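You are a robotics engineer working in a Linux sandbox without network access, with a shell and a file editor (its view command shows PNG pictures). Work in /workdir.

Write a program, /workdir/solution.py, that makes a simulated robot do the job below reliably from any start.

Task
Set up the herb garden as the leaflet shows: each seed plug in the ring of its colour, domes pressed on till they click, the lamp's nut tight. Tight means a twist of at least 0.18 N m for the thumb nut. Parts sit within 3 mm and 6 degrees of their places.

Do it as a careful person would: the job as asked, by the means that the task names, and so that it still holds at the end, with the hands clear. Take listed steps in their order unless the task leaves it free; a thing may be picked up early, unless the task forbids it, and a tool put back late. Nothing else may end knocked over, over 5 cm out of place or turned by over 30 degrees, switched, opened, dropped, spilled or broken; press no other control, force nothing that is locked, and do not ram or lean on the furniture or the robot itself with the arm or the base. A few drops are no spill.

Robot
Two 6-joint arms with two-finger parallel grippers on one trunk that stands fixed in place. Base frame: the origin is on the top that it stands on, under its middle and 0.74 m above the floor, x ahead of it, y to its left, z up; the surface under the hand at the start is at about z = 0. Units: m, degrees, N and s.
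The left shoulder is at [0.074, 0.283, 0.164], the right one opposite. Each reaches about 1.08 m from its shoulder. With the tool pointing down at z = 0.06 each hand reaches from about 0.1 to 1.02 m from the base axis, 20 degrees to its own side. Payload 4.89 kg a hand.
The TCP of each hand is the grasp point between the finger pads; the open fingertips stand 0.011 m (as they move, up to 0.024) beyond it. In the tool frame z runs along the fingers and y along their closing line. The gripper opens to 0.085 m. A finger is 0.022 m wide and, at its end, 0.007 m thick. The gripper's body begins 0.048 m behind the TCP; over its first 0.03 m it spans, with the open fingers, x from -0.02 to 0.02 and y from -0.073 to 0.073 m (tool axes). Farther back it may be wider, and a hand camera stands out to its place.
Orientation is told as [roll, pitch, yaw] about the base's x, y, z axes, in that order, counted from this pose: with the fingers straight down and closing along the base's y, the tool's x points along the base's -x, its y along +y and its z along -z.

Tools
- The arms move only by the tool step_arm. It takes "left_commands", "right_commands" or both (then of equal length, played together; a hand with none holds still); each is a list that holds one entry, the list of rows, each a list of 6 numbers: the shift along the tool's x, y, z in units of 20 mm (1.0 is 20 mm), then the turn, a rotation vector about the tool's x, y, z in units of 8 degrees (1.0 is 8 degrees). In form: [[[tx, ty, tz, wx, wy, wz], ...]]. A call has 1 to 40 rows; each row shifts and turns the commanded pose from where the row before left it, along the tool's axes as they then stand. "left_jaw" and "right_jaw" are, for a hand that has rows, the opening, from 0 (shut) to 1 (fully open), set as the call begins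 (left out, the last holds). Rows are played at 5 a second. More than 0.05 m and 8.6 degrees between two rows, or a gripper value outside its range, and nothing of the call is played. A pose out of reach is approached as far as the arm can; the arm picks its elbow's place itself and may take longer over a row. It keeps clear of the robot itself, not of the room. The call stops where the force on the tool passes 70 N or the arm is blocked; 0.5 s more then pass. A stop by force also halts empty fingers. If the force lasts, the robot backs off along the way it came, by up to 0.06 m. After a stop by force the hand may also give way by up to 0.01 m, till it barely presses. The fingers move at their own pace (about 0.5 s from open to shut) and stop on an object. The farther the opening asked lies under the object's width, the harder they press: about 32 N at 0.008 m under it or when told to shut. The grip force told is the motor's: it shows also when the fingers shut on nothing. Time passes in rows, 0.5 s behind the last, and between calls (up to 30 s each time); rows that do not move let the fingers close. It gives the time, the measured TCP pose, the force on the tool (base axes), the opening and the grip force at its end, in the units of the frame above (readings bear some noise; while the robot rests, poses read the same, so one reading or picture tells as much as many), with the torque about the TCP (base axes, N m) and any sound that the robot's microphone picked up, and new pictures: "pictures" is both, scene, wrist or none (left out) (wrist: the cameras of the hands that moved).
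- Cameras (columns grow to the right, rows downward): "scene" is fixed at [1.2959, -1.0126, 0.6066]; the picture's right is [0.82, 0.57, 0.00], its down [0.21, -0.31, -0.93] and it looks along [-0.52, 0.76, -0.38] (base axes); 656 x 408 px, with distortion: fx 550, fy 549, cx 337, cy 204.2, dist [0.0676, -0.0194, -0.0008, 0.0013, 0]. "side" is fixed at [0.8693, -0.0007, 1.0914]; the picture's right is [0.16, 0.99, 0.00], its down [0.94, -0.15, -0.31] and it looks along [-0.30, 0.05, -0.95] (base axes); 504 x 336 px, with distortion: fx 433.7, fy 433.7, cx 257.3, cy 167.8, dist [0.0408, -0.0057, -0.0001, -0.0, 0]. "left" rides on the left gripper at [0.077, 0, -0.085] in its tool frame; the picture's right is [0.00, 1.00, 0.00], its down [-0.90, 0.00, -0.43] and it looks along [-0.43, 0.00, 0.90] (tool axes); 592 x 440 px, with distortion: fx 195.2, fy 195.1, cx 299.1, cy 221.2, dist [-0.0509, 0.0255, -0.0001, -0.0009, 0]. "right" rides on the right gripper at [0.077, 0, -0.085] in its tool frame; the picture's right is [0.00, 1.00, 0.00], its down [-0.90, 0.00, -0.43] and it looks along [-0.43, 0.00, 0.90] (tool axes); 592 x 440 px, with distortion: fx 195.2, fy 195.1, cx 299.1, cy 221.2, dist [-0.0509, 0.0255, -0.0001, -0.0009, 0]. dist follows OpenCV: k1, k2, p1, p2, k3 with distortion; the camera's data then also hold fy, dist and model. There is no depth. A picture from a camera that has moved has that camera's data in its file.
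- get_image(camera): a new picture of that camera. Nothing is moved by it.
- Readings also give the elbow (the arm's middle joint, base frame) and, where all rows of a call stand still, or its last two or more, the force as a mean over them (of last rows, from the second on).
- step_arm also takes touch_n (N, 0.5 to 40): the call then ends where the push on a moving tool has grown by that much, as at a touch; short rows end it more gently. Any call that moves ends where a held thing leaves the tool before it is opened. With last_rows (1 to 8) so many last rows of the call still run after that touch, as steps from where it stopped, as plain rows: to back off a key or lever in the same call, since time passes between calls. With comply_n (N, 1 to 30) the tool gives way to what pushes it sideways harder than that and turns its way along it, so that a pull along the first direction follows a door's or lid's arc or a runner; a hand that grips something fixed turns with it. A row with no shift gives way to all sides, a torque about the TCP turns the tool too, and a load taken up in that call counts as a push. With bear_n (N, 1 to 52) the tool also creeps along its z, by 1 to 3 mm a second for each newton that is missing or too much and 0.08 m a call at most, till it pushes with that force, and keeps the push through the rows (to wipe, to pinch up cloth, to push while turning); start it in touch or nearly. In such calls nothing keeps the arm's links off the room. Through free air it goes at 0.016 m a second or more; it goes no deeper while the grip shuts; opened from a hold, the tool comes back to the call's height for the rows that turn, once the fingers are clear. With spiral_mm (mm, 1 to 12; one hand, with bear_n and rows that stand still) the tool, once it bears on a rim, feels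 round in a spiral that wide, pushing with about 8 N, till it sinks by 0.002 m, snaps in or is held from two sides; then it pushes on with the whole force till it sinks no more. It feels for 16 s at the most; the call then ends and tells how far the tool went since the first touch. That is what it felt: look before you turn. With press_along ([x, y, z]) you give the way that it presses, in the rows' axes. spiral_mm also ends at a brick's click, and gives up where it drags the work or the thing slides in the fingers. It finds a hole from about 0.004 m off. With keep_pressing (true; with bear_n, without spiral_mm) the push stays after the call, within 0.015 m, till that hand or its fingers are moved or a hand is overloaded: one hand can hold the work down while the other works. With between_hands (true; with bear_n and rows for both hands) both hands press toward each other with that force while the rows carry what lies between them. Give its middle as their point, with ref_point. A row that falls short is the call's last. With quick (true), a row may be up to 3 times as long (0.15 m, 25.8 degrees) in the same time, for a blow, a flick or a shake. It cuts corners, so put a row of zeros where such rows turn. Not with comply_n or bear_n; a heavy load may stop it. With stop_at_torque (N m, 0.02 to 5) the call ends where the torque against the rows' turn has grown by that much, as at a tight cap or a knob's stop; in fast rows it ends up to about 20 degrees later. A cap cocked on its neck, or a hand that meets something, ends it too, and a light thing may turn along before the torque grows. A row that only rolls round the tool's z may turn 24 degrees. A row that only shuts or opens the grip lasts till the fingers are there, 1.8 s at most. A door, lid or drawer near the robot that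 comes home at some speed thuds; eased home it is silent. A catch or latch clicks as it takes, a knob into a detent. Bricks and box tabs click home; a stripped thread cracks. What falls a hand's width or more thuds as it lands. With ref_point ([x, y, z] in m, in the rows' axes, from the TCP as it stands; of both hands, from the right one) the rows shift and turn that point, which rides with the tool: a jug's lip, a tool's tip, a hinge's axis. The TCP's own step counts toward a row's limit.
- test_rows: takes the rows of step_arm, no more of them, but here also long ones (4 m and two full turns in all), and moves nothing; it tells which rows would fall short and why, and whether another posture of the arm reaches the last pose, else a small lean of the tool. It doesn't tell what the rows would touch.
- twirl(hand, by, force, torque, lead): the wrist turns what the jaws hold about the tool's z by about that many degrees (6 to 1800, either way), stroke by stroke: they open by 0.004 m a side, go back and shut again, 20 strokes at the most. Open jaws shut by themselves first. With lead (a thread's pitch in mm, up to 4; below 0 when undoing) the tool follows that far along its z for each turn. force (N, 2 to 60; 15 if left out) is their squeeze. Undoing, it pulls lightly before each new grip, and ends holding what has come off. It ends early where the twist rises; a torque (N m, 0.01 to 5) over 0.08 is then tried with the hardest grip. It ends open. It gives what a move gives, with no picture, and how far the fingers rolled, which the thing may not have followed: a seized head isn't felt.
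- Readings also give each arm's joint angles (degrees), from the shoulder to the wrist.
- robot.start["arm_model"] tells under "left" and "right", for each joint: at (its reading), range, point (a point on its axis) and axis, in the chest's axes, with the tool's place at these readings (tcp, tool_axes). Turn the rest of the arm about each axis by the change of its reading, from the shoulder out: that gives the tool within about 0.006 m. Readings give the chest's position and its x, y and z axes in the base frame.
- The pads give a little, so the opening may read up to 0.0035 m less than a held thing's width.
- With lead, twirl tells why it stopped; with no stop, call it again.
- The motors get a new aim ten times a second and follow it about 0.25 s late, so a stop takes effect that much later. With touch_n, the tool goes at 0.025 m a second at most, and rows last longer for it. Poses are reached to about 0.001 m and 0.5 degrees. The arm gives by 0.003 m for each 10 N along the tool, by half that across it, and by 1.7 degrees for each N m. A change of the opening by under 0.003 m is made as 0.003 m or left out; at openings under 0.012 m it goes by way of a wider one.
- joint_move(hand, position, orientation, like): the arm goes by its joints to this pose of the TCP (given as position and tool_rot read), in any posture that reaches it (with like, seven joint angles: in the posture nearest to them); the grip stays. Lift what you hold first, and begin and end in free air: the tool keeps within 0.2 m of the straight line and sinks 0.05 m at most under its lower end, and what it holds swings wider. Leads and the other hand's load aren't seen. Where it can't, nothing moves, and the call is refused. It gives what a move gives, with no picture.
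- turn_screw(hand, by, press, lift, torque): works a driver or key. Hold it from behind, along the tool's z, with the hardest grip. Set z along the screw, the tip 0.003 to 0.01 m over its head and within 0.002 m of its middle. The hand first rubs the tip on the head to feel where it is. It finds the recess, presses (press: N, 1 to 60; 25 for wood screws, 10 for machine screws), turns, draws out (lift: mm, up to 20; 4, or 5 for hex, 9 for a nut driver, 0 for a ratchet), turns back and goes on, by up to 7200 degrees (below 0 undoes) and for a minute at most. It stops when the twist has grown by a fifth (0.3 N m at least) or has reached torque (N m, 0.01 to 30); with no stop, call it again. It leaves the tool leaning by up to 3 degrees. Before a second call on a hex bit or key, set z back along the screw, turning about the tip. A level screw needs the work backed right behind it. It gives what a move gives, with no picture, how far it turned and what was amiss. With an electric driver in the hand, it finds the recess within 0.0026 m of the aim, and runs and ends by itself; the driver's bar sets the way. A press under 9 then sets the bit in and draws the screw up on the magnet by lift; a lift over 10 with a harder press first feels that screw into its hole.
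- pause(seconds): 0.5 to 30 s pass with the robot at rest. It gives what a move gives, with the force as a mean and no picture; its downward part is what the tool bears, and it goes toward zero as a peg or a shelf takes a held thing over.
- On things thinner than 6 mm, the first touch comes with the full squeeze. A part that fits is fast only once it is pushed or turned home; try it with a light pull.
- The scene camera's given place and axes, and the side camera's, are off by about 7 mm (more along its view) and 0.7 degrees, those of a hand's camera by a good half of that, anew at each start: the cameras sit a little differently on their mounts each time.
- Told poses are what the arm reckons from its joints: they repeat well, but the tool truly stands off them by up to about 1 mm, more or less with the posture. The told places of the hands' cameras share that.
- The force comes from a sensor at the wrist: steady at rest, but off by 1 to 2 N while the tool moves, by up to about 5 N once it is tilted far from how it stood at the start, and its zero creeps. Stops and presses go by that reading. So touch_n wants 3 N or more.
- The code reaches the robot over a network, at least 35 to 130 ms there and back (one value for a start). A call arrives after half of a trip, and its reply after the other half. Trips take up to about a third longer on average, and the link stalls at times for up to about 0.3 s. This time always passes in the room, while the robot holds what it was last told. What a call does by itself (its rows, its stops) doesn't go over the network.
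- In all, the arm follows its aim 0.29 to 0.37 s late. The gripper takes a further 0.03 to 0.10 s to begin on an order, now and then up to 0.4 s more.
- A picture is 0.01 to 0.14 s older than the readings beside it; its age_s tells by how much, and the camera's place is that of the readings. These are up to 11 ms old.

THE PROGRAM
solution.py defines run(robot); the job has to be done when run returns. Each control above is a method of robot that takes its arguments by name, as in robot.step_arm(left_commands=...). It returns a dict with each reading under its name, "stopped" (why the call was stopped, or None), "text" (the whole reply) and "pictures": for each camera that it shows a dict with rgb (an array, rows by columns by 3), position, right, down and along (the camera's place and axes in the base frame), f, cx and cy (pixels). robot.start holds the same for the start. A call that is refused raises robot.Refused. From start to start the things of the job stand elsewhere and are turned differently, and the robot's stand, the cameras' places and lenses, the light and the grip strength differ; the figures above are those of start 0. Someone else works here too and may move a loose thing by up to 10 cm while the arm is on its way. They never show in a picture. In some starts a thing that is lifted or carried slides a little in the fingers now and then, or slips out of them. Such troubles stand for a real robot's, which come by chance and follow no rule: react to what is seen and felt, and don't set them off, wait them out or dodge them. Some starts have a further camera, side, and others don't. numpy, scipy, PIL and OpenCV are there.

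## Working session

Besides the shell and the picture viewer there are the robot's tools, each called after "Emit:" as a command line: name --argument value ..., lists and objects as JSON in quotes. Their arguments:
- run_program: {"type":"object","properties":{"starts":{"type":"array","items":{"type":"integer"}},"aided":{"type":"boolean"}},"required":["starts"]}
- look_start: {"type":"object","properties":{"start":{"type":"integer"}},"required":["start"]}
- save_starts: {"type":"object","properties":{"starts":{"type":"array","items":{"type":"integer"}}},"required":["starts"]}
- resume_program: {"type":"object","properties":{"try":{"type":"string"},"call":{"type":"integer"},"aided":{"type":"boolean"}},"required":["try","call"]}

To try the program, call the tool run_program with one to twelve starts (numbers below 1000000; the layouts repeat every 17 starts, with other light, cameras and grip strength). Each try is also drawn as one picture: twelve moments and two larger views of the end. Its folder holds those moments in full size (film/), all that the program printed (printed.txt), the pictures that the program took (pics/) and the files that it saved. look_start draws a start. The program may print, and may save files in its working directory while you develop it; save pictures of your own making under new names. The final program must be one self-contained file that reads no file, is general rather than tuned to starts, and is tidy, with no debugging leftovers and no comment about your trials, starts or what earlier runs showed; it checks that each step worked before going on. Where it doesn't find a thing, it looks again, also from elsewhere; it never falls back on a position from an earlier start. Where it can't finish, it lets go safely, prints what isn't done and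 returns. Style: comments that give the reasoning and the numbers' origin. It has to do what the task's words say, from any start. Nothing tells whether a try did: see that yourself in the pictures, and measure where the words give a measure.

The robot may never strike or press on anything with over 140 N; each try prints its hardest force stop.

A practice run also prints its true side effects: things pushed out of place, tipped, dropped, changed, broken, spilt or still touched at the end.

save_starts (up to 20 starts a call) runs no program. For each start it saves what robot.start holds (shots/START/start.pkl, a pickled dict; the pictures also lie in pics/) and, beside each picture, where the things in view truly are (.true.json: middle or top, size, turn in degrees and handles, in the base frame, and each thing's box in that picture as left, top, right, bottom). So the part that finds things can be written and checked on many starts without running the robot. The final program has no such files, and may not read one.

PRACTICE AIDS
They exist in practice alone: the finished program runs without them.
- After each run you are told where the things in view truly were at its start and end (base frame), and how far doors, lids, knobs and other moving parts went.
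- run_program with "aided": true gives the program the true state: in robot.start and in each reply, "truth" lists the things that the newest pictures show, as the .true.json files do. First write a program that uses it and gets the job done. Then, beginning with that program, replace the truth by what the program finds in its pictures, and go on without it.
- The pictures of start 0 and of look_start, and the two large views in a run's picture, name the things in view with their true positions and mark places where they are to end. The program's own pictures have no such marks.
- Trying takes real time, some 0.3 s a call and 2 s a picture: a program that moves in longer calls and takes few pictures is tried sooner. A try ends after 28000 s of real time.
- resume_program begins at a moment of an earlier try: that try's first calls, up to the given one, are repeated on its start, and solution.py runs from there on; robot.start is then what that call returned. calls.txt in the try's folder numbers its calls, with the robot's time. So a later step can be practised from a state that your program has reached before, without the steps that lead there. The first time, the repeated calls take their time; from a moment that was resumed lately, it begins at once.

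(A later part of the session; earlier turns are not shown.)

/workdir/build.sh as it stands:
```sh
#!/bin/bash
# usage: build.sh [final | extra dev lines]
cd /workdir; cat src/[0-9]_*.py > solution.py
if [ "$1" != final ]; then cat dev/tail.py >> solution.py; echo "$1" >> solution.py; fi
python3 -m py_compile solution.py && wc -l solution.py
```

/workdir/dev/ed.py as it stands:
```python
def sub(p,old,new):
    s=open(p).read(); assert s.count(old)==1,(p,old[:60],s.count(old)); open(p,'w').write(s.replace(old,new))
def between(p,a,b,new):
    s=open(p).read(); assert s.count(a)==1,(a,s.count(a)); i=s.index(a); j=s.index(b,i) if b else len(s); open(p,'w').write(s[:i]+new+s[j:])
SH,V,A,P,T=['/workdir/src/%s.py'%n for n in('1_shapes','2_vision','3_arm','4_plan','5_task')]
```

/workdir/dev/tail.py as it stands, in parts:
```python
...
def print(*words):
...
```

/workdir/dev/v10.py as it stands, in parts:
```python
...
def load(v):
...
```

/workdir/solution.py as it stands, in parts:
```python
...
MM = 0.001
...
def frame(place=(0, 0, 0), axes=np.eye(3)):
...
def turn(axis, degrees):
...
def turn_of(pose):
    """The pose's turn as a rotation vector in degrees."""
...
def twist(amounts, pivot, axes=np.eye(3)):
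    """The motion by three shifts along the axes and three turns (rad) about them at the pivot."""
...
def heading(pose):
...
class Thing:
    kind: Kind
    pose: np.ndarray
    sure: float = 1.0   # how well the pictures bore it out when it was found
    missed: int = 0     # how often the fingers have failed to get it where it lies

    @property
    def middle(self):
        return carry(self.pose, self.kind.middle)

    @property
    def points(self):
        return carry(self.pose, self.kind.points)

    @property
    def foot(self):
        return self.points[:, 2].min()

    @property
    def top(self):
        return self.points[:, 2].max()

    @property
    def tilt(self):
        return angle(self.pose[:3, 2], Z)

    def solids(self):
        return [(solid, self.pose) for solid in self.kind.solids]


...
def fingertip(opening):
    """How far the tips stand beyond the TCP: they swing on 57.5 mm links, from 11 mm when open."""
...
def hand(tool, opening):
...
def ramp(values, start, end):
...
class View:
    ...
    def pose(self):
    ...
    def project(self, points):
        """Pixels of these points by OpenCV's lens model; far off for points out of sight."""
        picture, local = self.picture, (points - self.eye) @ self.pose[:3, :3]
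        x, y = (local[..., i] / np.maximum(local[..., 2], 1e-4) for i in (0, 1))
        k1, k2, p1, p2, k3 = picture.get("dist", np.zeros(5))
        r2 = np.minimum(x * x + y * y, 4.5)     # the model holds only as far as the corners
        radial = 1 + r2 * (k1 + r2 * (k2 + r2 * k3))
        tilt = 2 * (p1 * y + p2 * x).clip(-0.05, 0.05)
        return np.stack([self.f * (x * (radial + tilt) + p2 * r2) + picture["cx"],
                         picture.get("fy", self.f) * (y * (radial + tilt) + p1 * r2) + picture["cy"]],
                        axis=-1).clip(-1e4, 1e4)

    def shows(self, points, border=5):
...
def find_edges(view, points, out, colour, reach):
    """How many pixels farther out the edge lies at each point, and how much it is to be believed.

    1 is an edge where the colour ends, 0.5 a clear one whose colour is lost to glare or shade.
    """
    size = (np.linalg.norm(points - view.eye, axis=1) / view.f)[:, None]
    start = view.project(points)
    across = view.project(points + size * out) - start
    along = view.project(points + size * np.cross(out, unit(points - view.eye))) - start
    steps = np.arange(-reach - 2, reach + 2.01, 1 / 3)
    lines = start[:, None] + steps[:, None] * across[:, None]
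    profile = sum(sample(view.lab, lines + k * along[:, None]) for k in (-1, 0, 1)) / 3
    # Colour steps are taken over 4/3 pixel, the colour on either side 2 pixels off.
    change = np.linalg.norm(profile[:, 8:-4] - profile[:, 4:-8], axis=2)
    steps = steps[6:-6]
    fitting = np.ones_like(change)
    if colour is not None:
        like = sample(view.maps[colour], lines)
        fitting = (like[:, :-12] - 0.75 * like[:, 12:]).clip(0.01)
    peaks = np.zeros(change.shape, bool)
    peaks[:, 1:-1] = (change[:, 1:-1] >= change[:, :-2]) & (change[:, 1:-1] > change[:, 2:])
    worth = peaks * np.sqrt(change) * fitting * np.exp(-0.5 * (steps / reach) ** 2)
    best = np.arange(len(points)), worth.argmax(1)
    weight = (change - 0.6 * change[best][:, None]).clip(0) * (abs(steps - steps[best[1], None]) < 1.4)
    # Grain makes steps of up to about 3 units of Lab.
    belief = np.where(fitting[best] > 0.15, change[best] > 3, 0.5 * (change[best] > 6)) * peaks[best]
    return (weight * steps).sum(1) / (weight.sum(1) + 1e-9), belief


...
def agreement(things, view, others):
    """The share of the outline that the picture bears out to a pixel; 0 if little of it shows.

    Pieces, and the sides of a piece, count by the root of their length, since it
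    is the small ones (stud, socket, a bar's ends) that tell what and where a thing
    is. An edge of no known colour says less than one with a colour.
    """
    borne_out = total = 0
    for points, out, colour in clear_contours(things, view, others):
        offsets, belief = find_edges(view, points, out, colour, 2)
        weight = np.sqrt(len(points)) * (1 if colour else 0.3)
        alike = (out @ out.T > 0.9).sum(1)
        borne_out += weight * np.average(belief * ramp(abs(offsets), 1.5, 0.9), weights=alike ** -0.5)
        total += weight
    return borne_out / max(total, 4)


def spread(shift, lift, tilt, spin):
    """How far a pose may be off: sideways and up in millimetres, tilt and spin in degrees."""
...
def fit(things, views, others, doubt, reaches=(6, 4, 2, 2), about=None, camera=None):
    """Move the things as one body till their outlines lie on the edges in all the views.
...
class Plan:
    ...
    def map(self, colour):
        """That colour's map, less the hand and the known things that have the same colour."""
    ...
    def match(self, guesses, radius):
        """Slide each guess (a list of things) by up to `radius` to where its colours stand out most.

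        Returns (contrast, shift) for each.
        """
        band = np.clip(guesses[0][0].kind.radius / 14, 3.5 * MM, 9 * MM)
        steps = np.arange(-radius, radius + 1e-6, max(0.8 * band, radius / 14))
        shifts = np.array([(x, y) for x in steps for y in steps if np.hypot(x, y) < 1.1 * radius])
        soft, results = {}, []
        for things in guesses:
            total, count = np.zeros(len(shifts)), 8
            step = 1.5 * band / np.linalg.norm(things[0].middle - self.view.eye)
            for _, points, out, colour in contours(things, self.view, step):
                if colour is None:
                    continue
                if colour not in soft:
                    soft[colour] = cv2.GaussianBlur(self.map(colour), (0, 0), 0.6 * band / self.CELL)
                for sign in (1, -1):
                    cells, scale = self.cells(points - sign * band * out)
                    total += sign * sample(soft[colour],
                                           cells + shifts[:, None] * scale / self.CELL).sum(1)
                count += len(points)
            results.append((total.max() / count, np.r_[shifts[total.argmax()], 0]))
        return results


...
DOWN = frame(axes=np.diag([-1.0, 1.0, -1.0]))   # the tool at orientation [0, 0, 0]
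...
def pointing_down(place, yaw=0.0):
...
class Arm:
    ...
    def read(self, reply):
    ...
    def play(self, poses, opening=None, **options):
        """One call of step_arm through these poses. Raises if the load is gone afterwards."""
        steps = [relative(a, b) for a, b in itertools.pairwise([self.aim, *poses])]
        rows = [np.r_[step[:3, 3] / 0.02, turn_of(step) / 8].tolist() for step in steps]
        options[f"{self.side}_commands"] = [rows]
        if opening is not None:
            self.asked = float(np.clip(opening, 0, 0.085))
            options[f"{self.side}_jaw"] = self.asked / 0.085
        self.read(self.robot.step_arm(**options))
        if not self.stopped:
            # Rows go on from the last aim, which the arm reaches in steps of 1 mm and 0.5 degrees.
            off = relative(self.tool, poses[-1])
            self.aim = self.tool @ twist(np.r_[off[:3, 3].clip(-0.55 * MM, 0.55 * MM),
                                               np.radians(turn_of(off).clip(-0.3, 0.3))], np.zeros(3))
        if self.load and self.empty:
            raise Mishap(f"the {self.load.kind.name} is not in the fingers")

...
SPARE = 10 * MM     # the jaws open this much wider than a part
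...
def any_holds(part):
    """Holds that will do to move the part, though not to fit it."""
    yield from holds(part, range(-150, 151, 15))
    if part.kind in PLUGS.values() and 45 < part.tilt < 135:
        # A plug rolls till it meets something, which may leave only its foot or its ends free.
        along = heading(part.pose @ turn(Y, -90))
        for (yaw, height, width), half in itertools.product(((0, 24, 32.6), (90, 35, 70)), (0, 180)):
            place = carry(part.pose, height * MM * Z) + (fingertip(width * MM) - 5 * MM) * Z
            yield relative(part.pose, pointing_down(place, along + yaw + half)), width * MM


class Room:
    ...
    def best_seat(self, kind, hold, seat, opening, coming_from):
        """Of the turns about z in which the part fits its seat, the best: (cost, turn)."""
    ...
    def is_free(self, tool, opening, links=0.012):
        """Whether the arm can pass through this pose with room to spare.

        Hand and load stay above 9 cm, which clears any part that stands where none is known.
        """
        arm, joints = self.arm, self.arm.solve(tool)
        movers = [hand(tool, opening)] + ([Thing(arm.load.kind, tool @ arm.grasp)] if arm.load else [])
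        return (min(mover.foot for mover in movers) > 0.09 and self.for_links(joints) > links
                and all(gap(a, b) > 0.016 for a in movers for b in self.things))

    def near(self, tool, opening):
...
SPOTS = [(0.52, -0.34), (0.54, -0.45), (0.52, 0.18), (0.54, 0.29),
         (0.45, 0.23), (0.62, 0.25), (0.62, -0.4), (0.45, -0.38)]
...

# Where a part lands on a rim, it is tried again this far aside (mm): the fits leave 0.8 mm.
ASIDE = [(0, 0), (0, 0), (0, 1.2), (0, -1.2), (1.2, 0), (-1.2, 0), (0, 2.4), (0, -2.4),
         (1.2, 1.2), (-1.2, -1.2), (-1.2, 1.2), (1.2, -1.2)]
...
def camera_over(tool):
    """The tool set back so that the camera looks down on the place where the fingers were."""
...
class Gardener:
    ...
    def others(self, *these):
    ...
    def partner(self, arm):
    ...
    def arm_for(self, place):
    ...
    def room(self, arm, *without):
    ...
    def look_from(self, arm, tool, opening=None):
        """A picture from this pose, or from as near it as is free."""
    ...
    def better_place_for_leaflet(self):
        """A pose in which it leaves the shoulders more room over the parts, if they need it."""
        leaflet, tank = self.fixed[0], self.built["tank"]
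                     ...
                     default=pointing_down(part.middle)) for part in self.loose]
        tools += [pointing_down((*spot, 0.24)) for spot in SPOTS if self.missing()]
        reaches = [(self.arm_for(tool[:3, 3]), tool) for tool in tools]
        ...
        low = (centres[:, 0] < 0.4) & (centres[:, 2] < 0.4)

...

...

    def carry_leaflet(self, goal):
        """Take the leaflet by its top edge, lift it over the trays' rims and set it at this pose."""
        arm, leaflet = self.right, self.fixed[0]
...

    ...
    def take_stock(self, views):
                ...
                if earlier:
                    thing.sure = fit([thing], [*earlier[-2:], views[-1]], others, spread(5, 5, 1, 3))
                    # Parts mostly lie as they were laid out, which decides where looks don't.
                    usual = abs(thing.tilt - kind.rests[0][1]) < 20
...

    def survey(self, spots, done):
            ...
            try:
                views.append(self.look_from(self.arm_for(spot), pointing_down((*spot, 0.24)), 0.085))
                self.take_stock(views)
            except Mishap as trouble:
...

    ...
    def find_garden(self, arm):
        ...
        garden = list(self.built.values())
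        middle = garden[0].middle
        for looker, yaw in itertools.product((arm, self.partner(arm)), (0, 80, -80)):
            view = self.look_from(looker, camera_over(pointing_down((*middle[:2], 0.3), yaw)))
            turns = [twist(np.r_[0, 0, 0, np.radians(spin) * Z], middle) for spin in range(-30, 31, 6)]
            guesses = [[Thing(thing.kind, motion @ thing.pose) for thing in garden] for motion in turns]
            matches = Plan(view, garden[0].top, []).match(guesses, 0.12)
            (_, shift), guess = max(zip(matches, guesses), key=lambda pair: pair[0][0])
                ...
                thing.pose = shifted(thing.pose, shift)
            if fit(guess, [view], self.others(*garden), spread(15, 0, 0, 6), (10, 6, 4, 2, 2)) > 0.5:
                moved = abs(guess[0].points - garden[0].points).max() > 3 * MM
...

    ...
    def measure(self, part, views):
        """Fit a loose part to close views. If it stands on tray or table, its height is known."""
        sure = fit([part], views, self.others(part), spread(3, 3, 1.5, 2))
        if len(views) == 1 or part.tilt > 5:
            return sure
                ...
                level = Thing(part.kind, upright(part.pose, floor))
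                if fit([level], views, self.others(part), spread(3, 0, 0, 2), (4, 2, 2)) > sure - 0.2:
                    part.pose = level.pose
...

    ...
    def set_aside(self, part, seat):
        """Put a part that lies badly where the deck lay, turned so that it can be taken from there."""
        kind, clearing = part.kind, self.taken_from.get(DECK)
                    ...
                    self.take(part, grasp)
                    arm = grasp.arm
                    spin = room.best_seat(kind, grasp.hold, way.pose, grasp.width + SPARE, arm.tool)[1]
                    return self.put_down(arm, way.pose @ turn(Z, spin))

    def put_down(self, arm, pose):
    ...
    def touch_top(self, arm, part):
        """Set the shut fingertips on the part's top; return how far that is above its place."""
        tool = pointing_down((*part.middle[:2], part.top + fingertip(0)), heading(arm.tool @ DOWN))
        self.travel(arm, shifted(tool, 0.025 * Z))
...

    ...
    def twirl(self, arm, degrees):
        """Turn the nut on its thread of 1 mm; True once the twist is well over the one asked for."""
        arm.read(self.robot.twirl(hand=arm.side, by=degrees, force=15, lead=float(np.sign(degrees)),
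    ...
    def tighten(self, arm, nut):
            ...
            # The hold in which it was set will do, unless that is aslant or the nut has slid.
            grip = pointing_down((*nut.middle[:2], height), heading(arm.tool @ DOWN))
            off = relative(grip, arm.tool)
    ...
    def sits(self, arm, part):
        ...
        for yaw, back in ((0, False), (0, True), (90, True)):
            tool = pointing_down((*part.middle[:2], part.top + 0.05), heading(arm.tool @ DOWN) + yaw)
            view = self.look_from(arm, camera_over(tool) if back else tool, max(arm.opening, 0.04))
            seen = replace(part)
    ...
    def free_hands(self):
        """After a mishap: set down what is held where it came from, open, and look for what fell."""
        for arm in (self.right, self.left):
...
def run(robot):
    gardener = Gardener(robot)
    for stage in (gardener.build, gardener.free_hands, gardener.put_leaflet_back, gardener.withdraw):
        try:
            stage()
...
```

```bash
cd /workdir/dev && cat > /tmp/e2.py <<'EOF'
import sys; sys.path.insert(0,'/workdir/dev')
from ed import *
sub(V,'''        return np.stack([self.f * (x * (radial + tilt) + p2 * r2) + picture["cx"],
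                         picture.get("fy", self.f) * (y * (radial + tilt) + p1 * r2) + picture["cy"]],
                        axis=-1).clip(-1e4, 1e4)
''','''        column = self.f * (x * (radial + tilt) + p2 * r2) + picture["cx"]
        row = picture.get("fy", self.f) * (y * (radial + tilt) + p1 * r2) + picture["cy"]
        return np.stack([column, row], axis=-1).clip(-1e4, 1e4)
''')
sub(V,'''    weight = (change - 0.6 * change[best][:, None]).clip(0) * (abs(steps - steps[best[1], None]) < 1.4)
    # Grain makes steps of up to about 3 units of Lab.
    belief = np.where(fitting[best] > 0.15, change[best] > 3, 0.5 * (change[best] > 6)) * peaks[best]
    return (weight * steps).sum(1) / (weight.sum(1) + 1e-9), belief
''','''    beside = abs(steps - steps[best[1], None]) < 1.4
    weight = (change - 0.6 * change[best][:, None]).clip(0) * beside
    # Grain makes steps of up to about 3 units of Lab.
    belief = np.where(fitting[best] > 0.15, change[best] > 3, 0.5 * (change[best] > 6))
    return (weight * steps).sum(1) / (weight.sum(1) + 1e-9), belief * peaks[best]
''')
sub(V,'''        borne_out += weight * np.average(belief * ramp(abs(offsets), 1.5, 0.9), weights=alike ** -0.5)
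''','''        hits = belief * ramp(abs(offsets), 1.5, 0.9)
        borne_out += weight * np.average(hits, weights=alike ** -0.5)
''')
sub(V,'''"""Slide each guess (a list of things) by up to `radius` to where its colours stand out most.''',
      '''"""Slide each guess (a list of things) by up to `radius` till its colours stand out most.''')
sub(V,'''                    soft[colour] = cv2.GaussianBlur(self.map(colour), (0, 0), 0.6 * band / self.CELL)
''','''                    soft[colour] = cv2.GaussianBlur(self.map(colour), (0, 0), blur)
''')
sub(V,'''        soft, results = {}, []
''','''        blur, soft, results = 0.6 * band / self.CELL, {}, []
''')
sub(A,'''            self.aim = self.tool @ twist(np.r_[off[:3, 3].clip(-0.55 * MM, 0.55 * MM),
                                               np.radians(turn_of(off).clip(-0.3, 0.3))], np.zeros(3))
''','''            shift, spin = off[:3, 3].clip(-0.55 * MM, 0.55 * MM), turn_of(off).clip(-0.3, 0.3)
            self.aim = self.tool @ twist(np.r_[shift, np.radians(spin)], np.zeros(3))
''')
sub(P,'''        for (yaw, height, width), half in itertools.product(((0, 24, 32.6), (90, 35, 70)), (0, 180)):
''','''        by_foot, by_ends = (0, 24, 32.6), (90, 35, 70)
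        for (yaw, height, width), half in itertools.product((by_foot, by_ends), (0, 180)):
''')
sub(P,'''        movers = [hand(tool, opening)] + ([Thing(arm.load.kind, tool @ arm.grasp)] if arm.load else [])
''','''        movers = [hand(tool, opening)]
        if arm.load:
            movers.append(Thing(arm.load.kind, tool @ arm.grasp))
''')
sub(T,'''"""Take the leaflet by its top edge, lift it over the trays' rims and set it at this pose."""''',
      '''"""Take the leaflet by its top edge, lift it over the trays' rims and stand it here."""''')
sub(T,'''                    thing.sure = fit([thing], [*earlier[-2:], views[-1]], others, spread(5, 5, 1, 3))
''','''                    latest = [*earlier[-2:], views[-1]]
                    thing.sure = fit([thing], latest, others, spread(5, 5, 1, 3))
''')
sub(T,'''                views.append(self.look_from(self.arm_for(spot), pointing_down((*spot, 0.24)), 0.085))
''','''                tool = pointing_down((*spot, SURVEY_HEIGHT))
                views.append(self.look_from(self.arm_for(spot), tool, 0.085))
''')
sub(T,"pointing_down((*spot, 0.24)) for spot in SPOTS","pointing_down((*spot, SURVEY_HEIGHT)) for spot in SPOTS")
sub(T,'''
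# Where a part lands on a rim,''','''SURVEY_HEIGHT = 0.24    # a picture then takes in a whole tray, and the nut is 17 pixels wide

# Where a part lands on a rim,''')
sub(T,'''            turns = [twist(np.r_[0, 0, 0, np.radians(spin) * Z], middle) for spin in range(-30, 31, 6)]
            guesses = [[Thing(thing.kind, motion @ thing.pose) for thing in garden] for motion in turns]
            matches''','''            matches''')
sub(T,'''        middle = garden[0].middle
        for looker, yaw in itertools.product((arm, self.partner(arm)), (0, 80, -80)):
            view = self.look_from(looker, camera_over(pointing_down((*middle[:2], 0.3), yaw)))
''','''        middle, others = garden[0].middle, self.others(*garden)
        turns = [frame(middle) @ turn(Z, spin) @ frame(-middle) for spin in range(-30, 31, 6)]
        for looker, yaw in itertools.product((arm, self.partner(arm)), (0, 80, -80)):
            view = self.look_from(looker, camera_over(pointing_down((*middle[:2], 0.3), yaw)))
            guesses = [[Thing(thing.kind, motion @ thing.pose) for thing in garden]
                       for motion in turns]
''')
sub(T,"if fit(guess, [view], self.others(*garden), spread(15, 0, 0, 6), (10, 6, 4, 2, 2)) > 0.5:","if fit(guess, [view], others, spread(15, 0, 0, 6), (10, 6, 4, 2, 2)) > 0.5:")
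sub(T,'''        sure = fit([part], views, self.others(part), spread(3, 3, 1.5, 2))
''','''        others = self.others(part)
        sure = fit([part], views, others, spread(3, 3, 1.5, 2))
''')
sub(T,"if fit([level], views, self.others(part), spread(3, 0, 0, 2), (4, 2, 2)) > sure - 0.2:","if fit([level], views, others, spread(3, 0, 0, 2), (4, 2, 2)) > sure - 0.2:")
sub(T,'''"""Put a part that lies badly where the deck lay, turned so that it can be taken from there."""''',
      '''"""Put a part that lies badly where the deck lay, turned so that it can be taken well."""''')
sub(T,'''                    arm = grasp.arm
                    spin = room.best_seat(kind, grasp.hold, way.pose, grasp.width + SPARE, arm.tool)[1]
                    return self.put_down(arm, way.pose @ turn(Z, spin))
''','''                    _, spin = room.best_seat(kind, grasp.hold, way.pose, grasp.width + SPARE,
                                             grasp.arm.tool)
                    self.put_down(grasp.arm, way.pose @ turn(Z, spin))
                    return
''')
sub(T,'''"""Turn the nut on its thread of 1 mm; True once the twist is well over the one asked for."""''',
      '''"""Turn the nut on its thread of 1 mm; True once the twist is 40 % over the needed one."""''')
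sub(T,'''            tool = pointing_down((*part.middle[:2], part.top + 0.05), heading(arm.tool @ DOWN) + yaw)
''','''            tool = pointing_down((*part.middle[:2], part.top + 0.05), arm.yaw + yaw)
''')
sub(T,"pointing_down((*part.middle[:2], part.top + fingertip(0)), heading(arm.tool @ DOWN))","pointing_down((*part.middle[:2], part.top + fingertip(0)), arm.yaw)")
sub(T,"pointing_down((*nut.middle[:2], height), heading(arm.tool @ DOWN))","pointing_down((*nut.middle[:2], height), arm.yaw)")
sub(A,'''    @property
    def tips_below(self):''','''    @property
    def yaw(self):
        return heading(self.tool @ DOWN)

    @property
    def tips_below(self):''')
sub(T,'''"""After a mishap: set down what is held where it came from, open, and look for what fell."""''',
      '''"""After a mishap: set down what is held where it came from, or look for what fell."""''')
sub(T,'''    for stage in (gardener.build, gardener.free_hands, gardener.put_leaflet_back, gardener.withdraw):
''','''    # However the building ends, the hands let go, and the leaflet is put back.
    for stage in (gardener.build, gardener.free_hands, gardener.put_leaflet_back,
                  gardener.withdraw):
''')
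EOF
python3 /tmp/e2.py; cd /workdir; ./build.sh final; awk 'length>100{print FILENAME":"FNR": "length": "$0}' src/*.py
python3 - <<'EOF'
import ast,re
s=open('/workdir/solution.py').read(); t=ast.parse(s)
names=set()
for n in ast.walk(t):
    if isinstance(n,(ast.FunctionDef,ast.ClassDef)): names.add(n.name)
    if isinstance(n,ast.Import): names|={a.asname or a.name for a in n.names}
    if isinstance(n,ast.ImportFrom): names|={a.asname or a.name for a in n.names}
    if isinstance(n,ast.Name) and isinstance(n.ctx,ast.Store): names.add(n.id)
    if isinstance(n,ast.Attribute) and isinstance(n.ctx,ast.Store): names.add(n.attr)
print([n for n in names if len(re.findall(r'\b'+n+r'\b',s))<2])
EOF
python3 -c "print(29.2/((0.24+0.085-0.02)*1000)*195)"; cat dev/dry.py | head -60
```

```text
1766 solution.py
['__post_init__']
18.668852459016392
"""kinematic dry run with ideal vision: dry.py seeds"""
from p1 import *
import traceback,collections
def dry(seed,verbose=False):
    s=seed%17; rng=np.random.default_rng(seed)
    robot=types.SimpleNamespace(start=pickle.load(open(f'../shots/{s}/start.pkl','rb')),Refused=KeyError)
    W=world(s); leaf=W[-1]; tank=[t for t in W if t.kind is TANK][0]; parts=[t for t in W[:-1] if t is not tank]
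    moved=None
    if seed>=17:
        for _ in range(200):
            t=tank if rng.random()<.5 else parts[rng.integers(len(parts))]
            a=rng.uniform(0,6.28); d=rng.uniform(.03,.1)*np.array([np.cos(a),np.sin(a),0]); n=Thing(t.kind,shifted(t.pose,d))
            if all(gap(n,o,.05)>(.04 if t is tank else .012) for o in W if o is not t): t.pose=n.pose; moved=(t.kind.name,d.round(2)[:2].tolist()); break
    notes=[]; g=Gardener(robot); rows=[0]; true_leaf=[leaf]
    def play(self,poses,opening=None,**o):
        if opening is not None: self.asked=opening; self.opening=max(opening,getattr(self,'w',0))
        for a,b in itertools.pairwise([self.aim,*poses]):
            st=relative(a,b)
            if np.linalg.norm(st[:3,3])>.05 or np.linalg.norm(turn_of(st))>8.6: notes.append('long row')
        for p in poses[::2]:
            if self.solve(p) is None: notes.append('unreachable'); break
        rows[0]+=len(poses); self.tool=self.aim=poses[-1]; self.stopped=None
        if self.load: self.load.pose=self.tool@self.grasp
    import itertools
    S.Arm.play=play; S.Arm.look=lambda self: types.SimpleNamespace(load=self.load,tool=self.tool)
    def sink(self,lowest,force):
        self.play([shifted(self.aim,Z*(lowest+(.005 if self.load else .01)-self.aim[2,3])*k/10) for k in range(1,11)]); return True
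    S.Arm.sink=sink
    def press(self,f): self.clicked=True
    S.Arm.press=press
    lg=S.Arm.__dict__.get('_lg') or S.Arm.let_go; S.Arm._lg=lg
    def let_go(self,o): self.w=0; lg(self,o)
    S.Arm.let_go=let_go
    S.fit=lambda *a,**k:1.; S.agreement=lambda things,*a: -np.abs(things[0].points-tank.points).max()
    def search(kind,view,*a):
        return [replace(t) for t in [true_leaf[0],tank] if t.kind is kind]
    S.search=search
    g.forget_moved=lambda v:[]; g.measure_load=lambda *a:None; g.follow_garden=lambda v:True; g.twirl=lambda *a:True
    seen=collections.Counter()
    def take_stock(views):
        for t in parts:
            if np.linalg.norm(t.middle[:2]-views[-1].tool[:2,3]-(-.03,0))<.25:
                seen[t]+=1
                if seen[t]==2: g.loose.append(t)
    g.take_stock=take_stock
    def measure(part,views):
        for a in (g.left,g.right): a.w=0
        g._part=part; return 1
    g.measure=measure
    wait=S.Arm.__dict__.get('_w') or S.Arm.wait; S.Arm._w=wait
    def wait2(self,rows=2,**o):
        f=sys._getframe(1)
        if f.f_code.co_name=='take': self.w=f.f_locals['grasp'].width
        if f.f_code.co_name=='carry_leaflet': self.w=.003
        if f.f_code.co_name=='touch_top': self.w=0
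        wait(self,rows,**o)
    S.Arm.wait=wait2
    cl=g.carry_leaflet
    def carry_leaflet(goal): cl(goal); true_leaf[0]=Thing(LEAFLET,goal)
    g.carry_leaflet=carry_leaflet
```

```bash
cd /workdir && sed -i 's/a picture then takes in a whole tray, and the nut is 17 pixels wide/a picture then takes in a whole tray, and the nut is 18 pixels wide/' src/5_task.py && ./build.sh "" && cd dev && (timeout 500 python3 dry.py '[3,26]' 2>&1 | tail -8) && cat mkhook.py && cat lie.py | head -50
```

```text
1841 solution.py
3 None rows 1991 48s LEAF {'The herb garden is set up.': 1}
26 ('tank', [0.0, 0.03]) rows 1975 49s LEAF {'The herb garden is set up.': 1}
import pickle,sys
plan=eval(sys.argv[1])
table={tuple(round(float(x),4) for x in pickle.load(open(f'/workdir/shots/{s}/start.pkl','rb'))['left_position']):v for s,v in plan.items()}
print('''
_DROPS = %r
_take = Gardener.take
def _dropping(self, part, grasp):
    _take(self, part, grasp)
    todo = _DROPS.get(tuple(round(float(x), 4) for x in self.robot.start["left_position"]), {})
    if part.kind.name in todo:
        height, tilt = todo.pop(part.kind.name)
        arm = grasp.arm
        arm.rise(height)
        arm.follow(line(arm.aim, arm.aim @ turn(Y, tilt)))
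        print("test drop of the", part.kind.name, height, tilt)
        for jaw in (min(1, (grasp.width + 0.012) / 0.085), arm.asked / 0.085):
            self.robot.step_arm(**{arm.side + "_commands": [[[0] * 6] * 3], arm.side + "_jaw": jaw})
        arm.wait(1)
Gardener.take = _dropping
TRIES = 5
''' % table)
"""planning for fallen parts in all layouts: lie.py layouts n"""
from p1 import *
import collections
C=collections.Counter()
for s in eval(sys.argv[1]):
    rng=np.random.default_rng(s)
    for case in range(int(sys.argv[2])):
        robot=types.SimpleNamespace(start=pickle.load(open(f'../shots/{s}/start.pkl','rb')))
        g=Gardener(robot); W=world(s); g.fixed=[W[-1]]; g.built={'tank':[t for t in W if t.kind is TANK][0]}; g.loose=[t for t in W[:-1] if t.kind is not TANK]
        g.laid_out=[replace(t) for t in g.loose]
        p=g.better_place_for_leaflet()
        if p is not None: g.fixed[0].pose=p
        g.choose_parking()
        last,rest=[('orange plug',1),('orange plug',1),('orange basket',1),('orange basket',2),('orange dome',2),('post',0),('post',1),('thumb nut',1)][(case+s)%8 if len(sys.argv)<4 else int(sys.argv[3])]
        for name,kind,sup,off in sum(STEPS,[]):
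            seat=g.seat(kind,g.built[sup],off); part=[t for t in g.loose if t.kind is kind][0]
            if name==last: break
            g.taken_from[kind]=part.pose; part.pose=seat; g.loose.remove(part); g.built[name]=part
        for _ in range(500):
            ways=list(ways_to_lie(kind,kind.rests[rest:rest+1],part.middle[:2]+rng.uniform(-.04,.04,2),TRAY)); w=ways[rng.integers(len(ways))]
            if all(gap(w,o)>.004 for o in g.others(part)): part.pose=w.pose; break
        note=[]
        def take(p,gr): gr.arm.grasp=np.linalg.inv(gr.hold); gr.arm.tool=p.pose@gr.hold; note.append('%s tilt %d'%(gr.arm.side[0],angle(gr.arm.tool[:3,2],-Z)))
        def put(arm,pose): part.pose=pose; note.append('-> %d'%part.tilt)
        g.take,g.put_down,g.make_room=take,put,lambda:False; t0=time.time(); ok=False
        for k in range(2):
            try: g.pick(kind,seat); ok=True; break
            except Mishap:
                if not note: break
        print(s,last,rest,'OK' if ok else 'FAIL %s %s'%(desc(part),[(o.kind.name,round(gap(part,o)*1000)) for o in g.others(part) if gap(part,o)<.025]),note,'%.0fs'%(time.time()-t0),flush=True)
```

```bash
cd /workdir && ./build.sh "$(python3 dev/mkhook.py "{1014:{'purple plug':(0.06,-30),'dome':(0.05,20)},1016:{'dome':(0.05,20),'green plug':(0.05,35)},1021:{'dome':(0.06,0),'thumb nut':(0.06,0)},1022:{'dome':(0.12,0),'lamp':(0.05,0)},1023:{'basket':(0.08,0),'dome':(0.04,25)},1024:{'orange plug':(0.09,0),'post':(0.08,0)},1025:{'dome':(0.09,10),'deck':(0.04,0)},1026:{'basket':(0.05,0),'thumb nut':(0.12,0)}}" | sed 's/TRIES = 5//')" && tail -22 solution.py
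```

```text
1856 solution.py
        print(_traceback.format_exc())
    finally:
        print("calls", len(recorder.log), "cpu %.0f wall %.0f" % (_time.process_time(), _time.time() - began))
        print("steps ended at", _DONE)
        _pickle.dump(_FITS, open("fits.pkl", "wb"))
        _pickle.dump((dict(robot.start), recorder.log), open("record.pkl", "wb"))

_DROPS = {(0.5464, 0.1283, 0.3256): {'purple plug': (0.06, -30), 'dome': (0.05, 20)}, (0.5474, 0.2622, 0.3112): {'dome': (0.05, 20), 'green plug': (0.05, 35)}, (0.5871, 0.1822, 0.3143): {'dome': (0.06, 0), 'thumb nut': (0.06, 0)}, (0.5518, 0.1036, 0.2732): {'dome': (0.12, 0), 'lamp': (0.05, 0)}, (0.5473, 0.1231, 0.2896): {'basket': (0.08, 0), 'dome': (0.04, 25)}, (0.6006, 0.1576, 0.2707): {'orange plug': (0.09, 0), 'post': (0.08, 0)}, (0.5352, 0.1678, 0.3573): {'dome': (0.09, 10), 'deck': (0.04, 0)}, (0.6083, 0.2204, 0.3154): {'basket': (0.05, 0), 'thumb nut': (0.12, 0)}}
_take = Gardener.take
def _dropping(self, part, grasp):
    _take(self, part, grasp)
    todo = _DROPS.get(tuple(round(float(x), 4) for x in self.robot.start["left_position"]), {})
    if part.kind.name in todo:
        height, tilt = todo.pop(part.kind.name)
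        arm = grasp.arm
        arm.rise(height)
        arm.follow(line(arm.aim, arm.aim @ turn(Y, tilt)))
        print("test drop of the", part.kind.name, height, tilt)
        for jaw in (min(1, (grasp.width + 0.012) / 0.085), arm.asked / 0.085):
            self.robot.step_arm(**{arm.side + "_commands": [[[0] * 6] * 3], arm.side + "_jaw": jaw})
        arm.wait(1)
Gardener.take = _dropping
```

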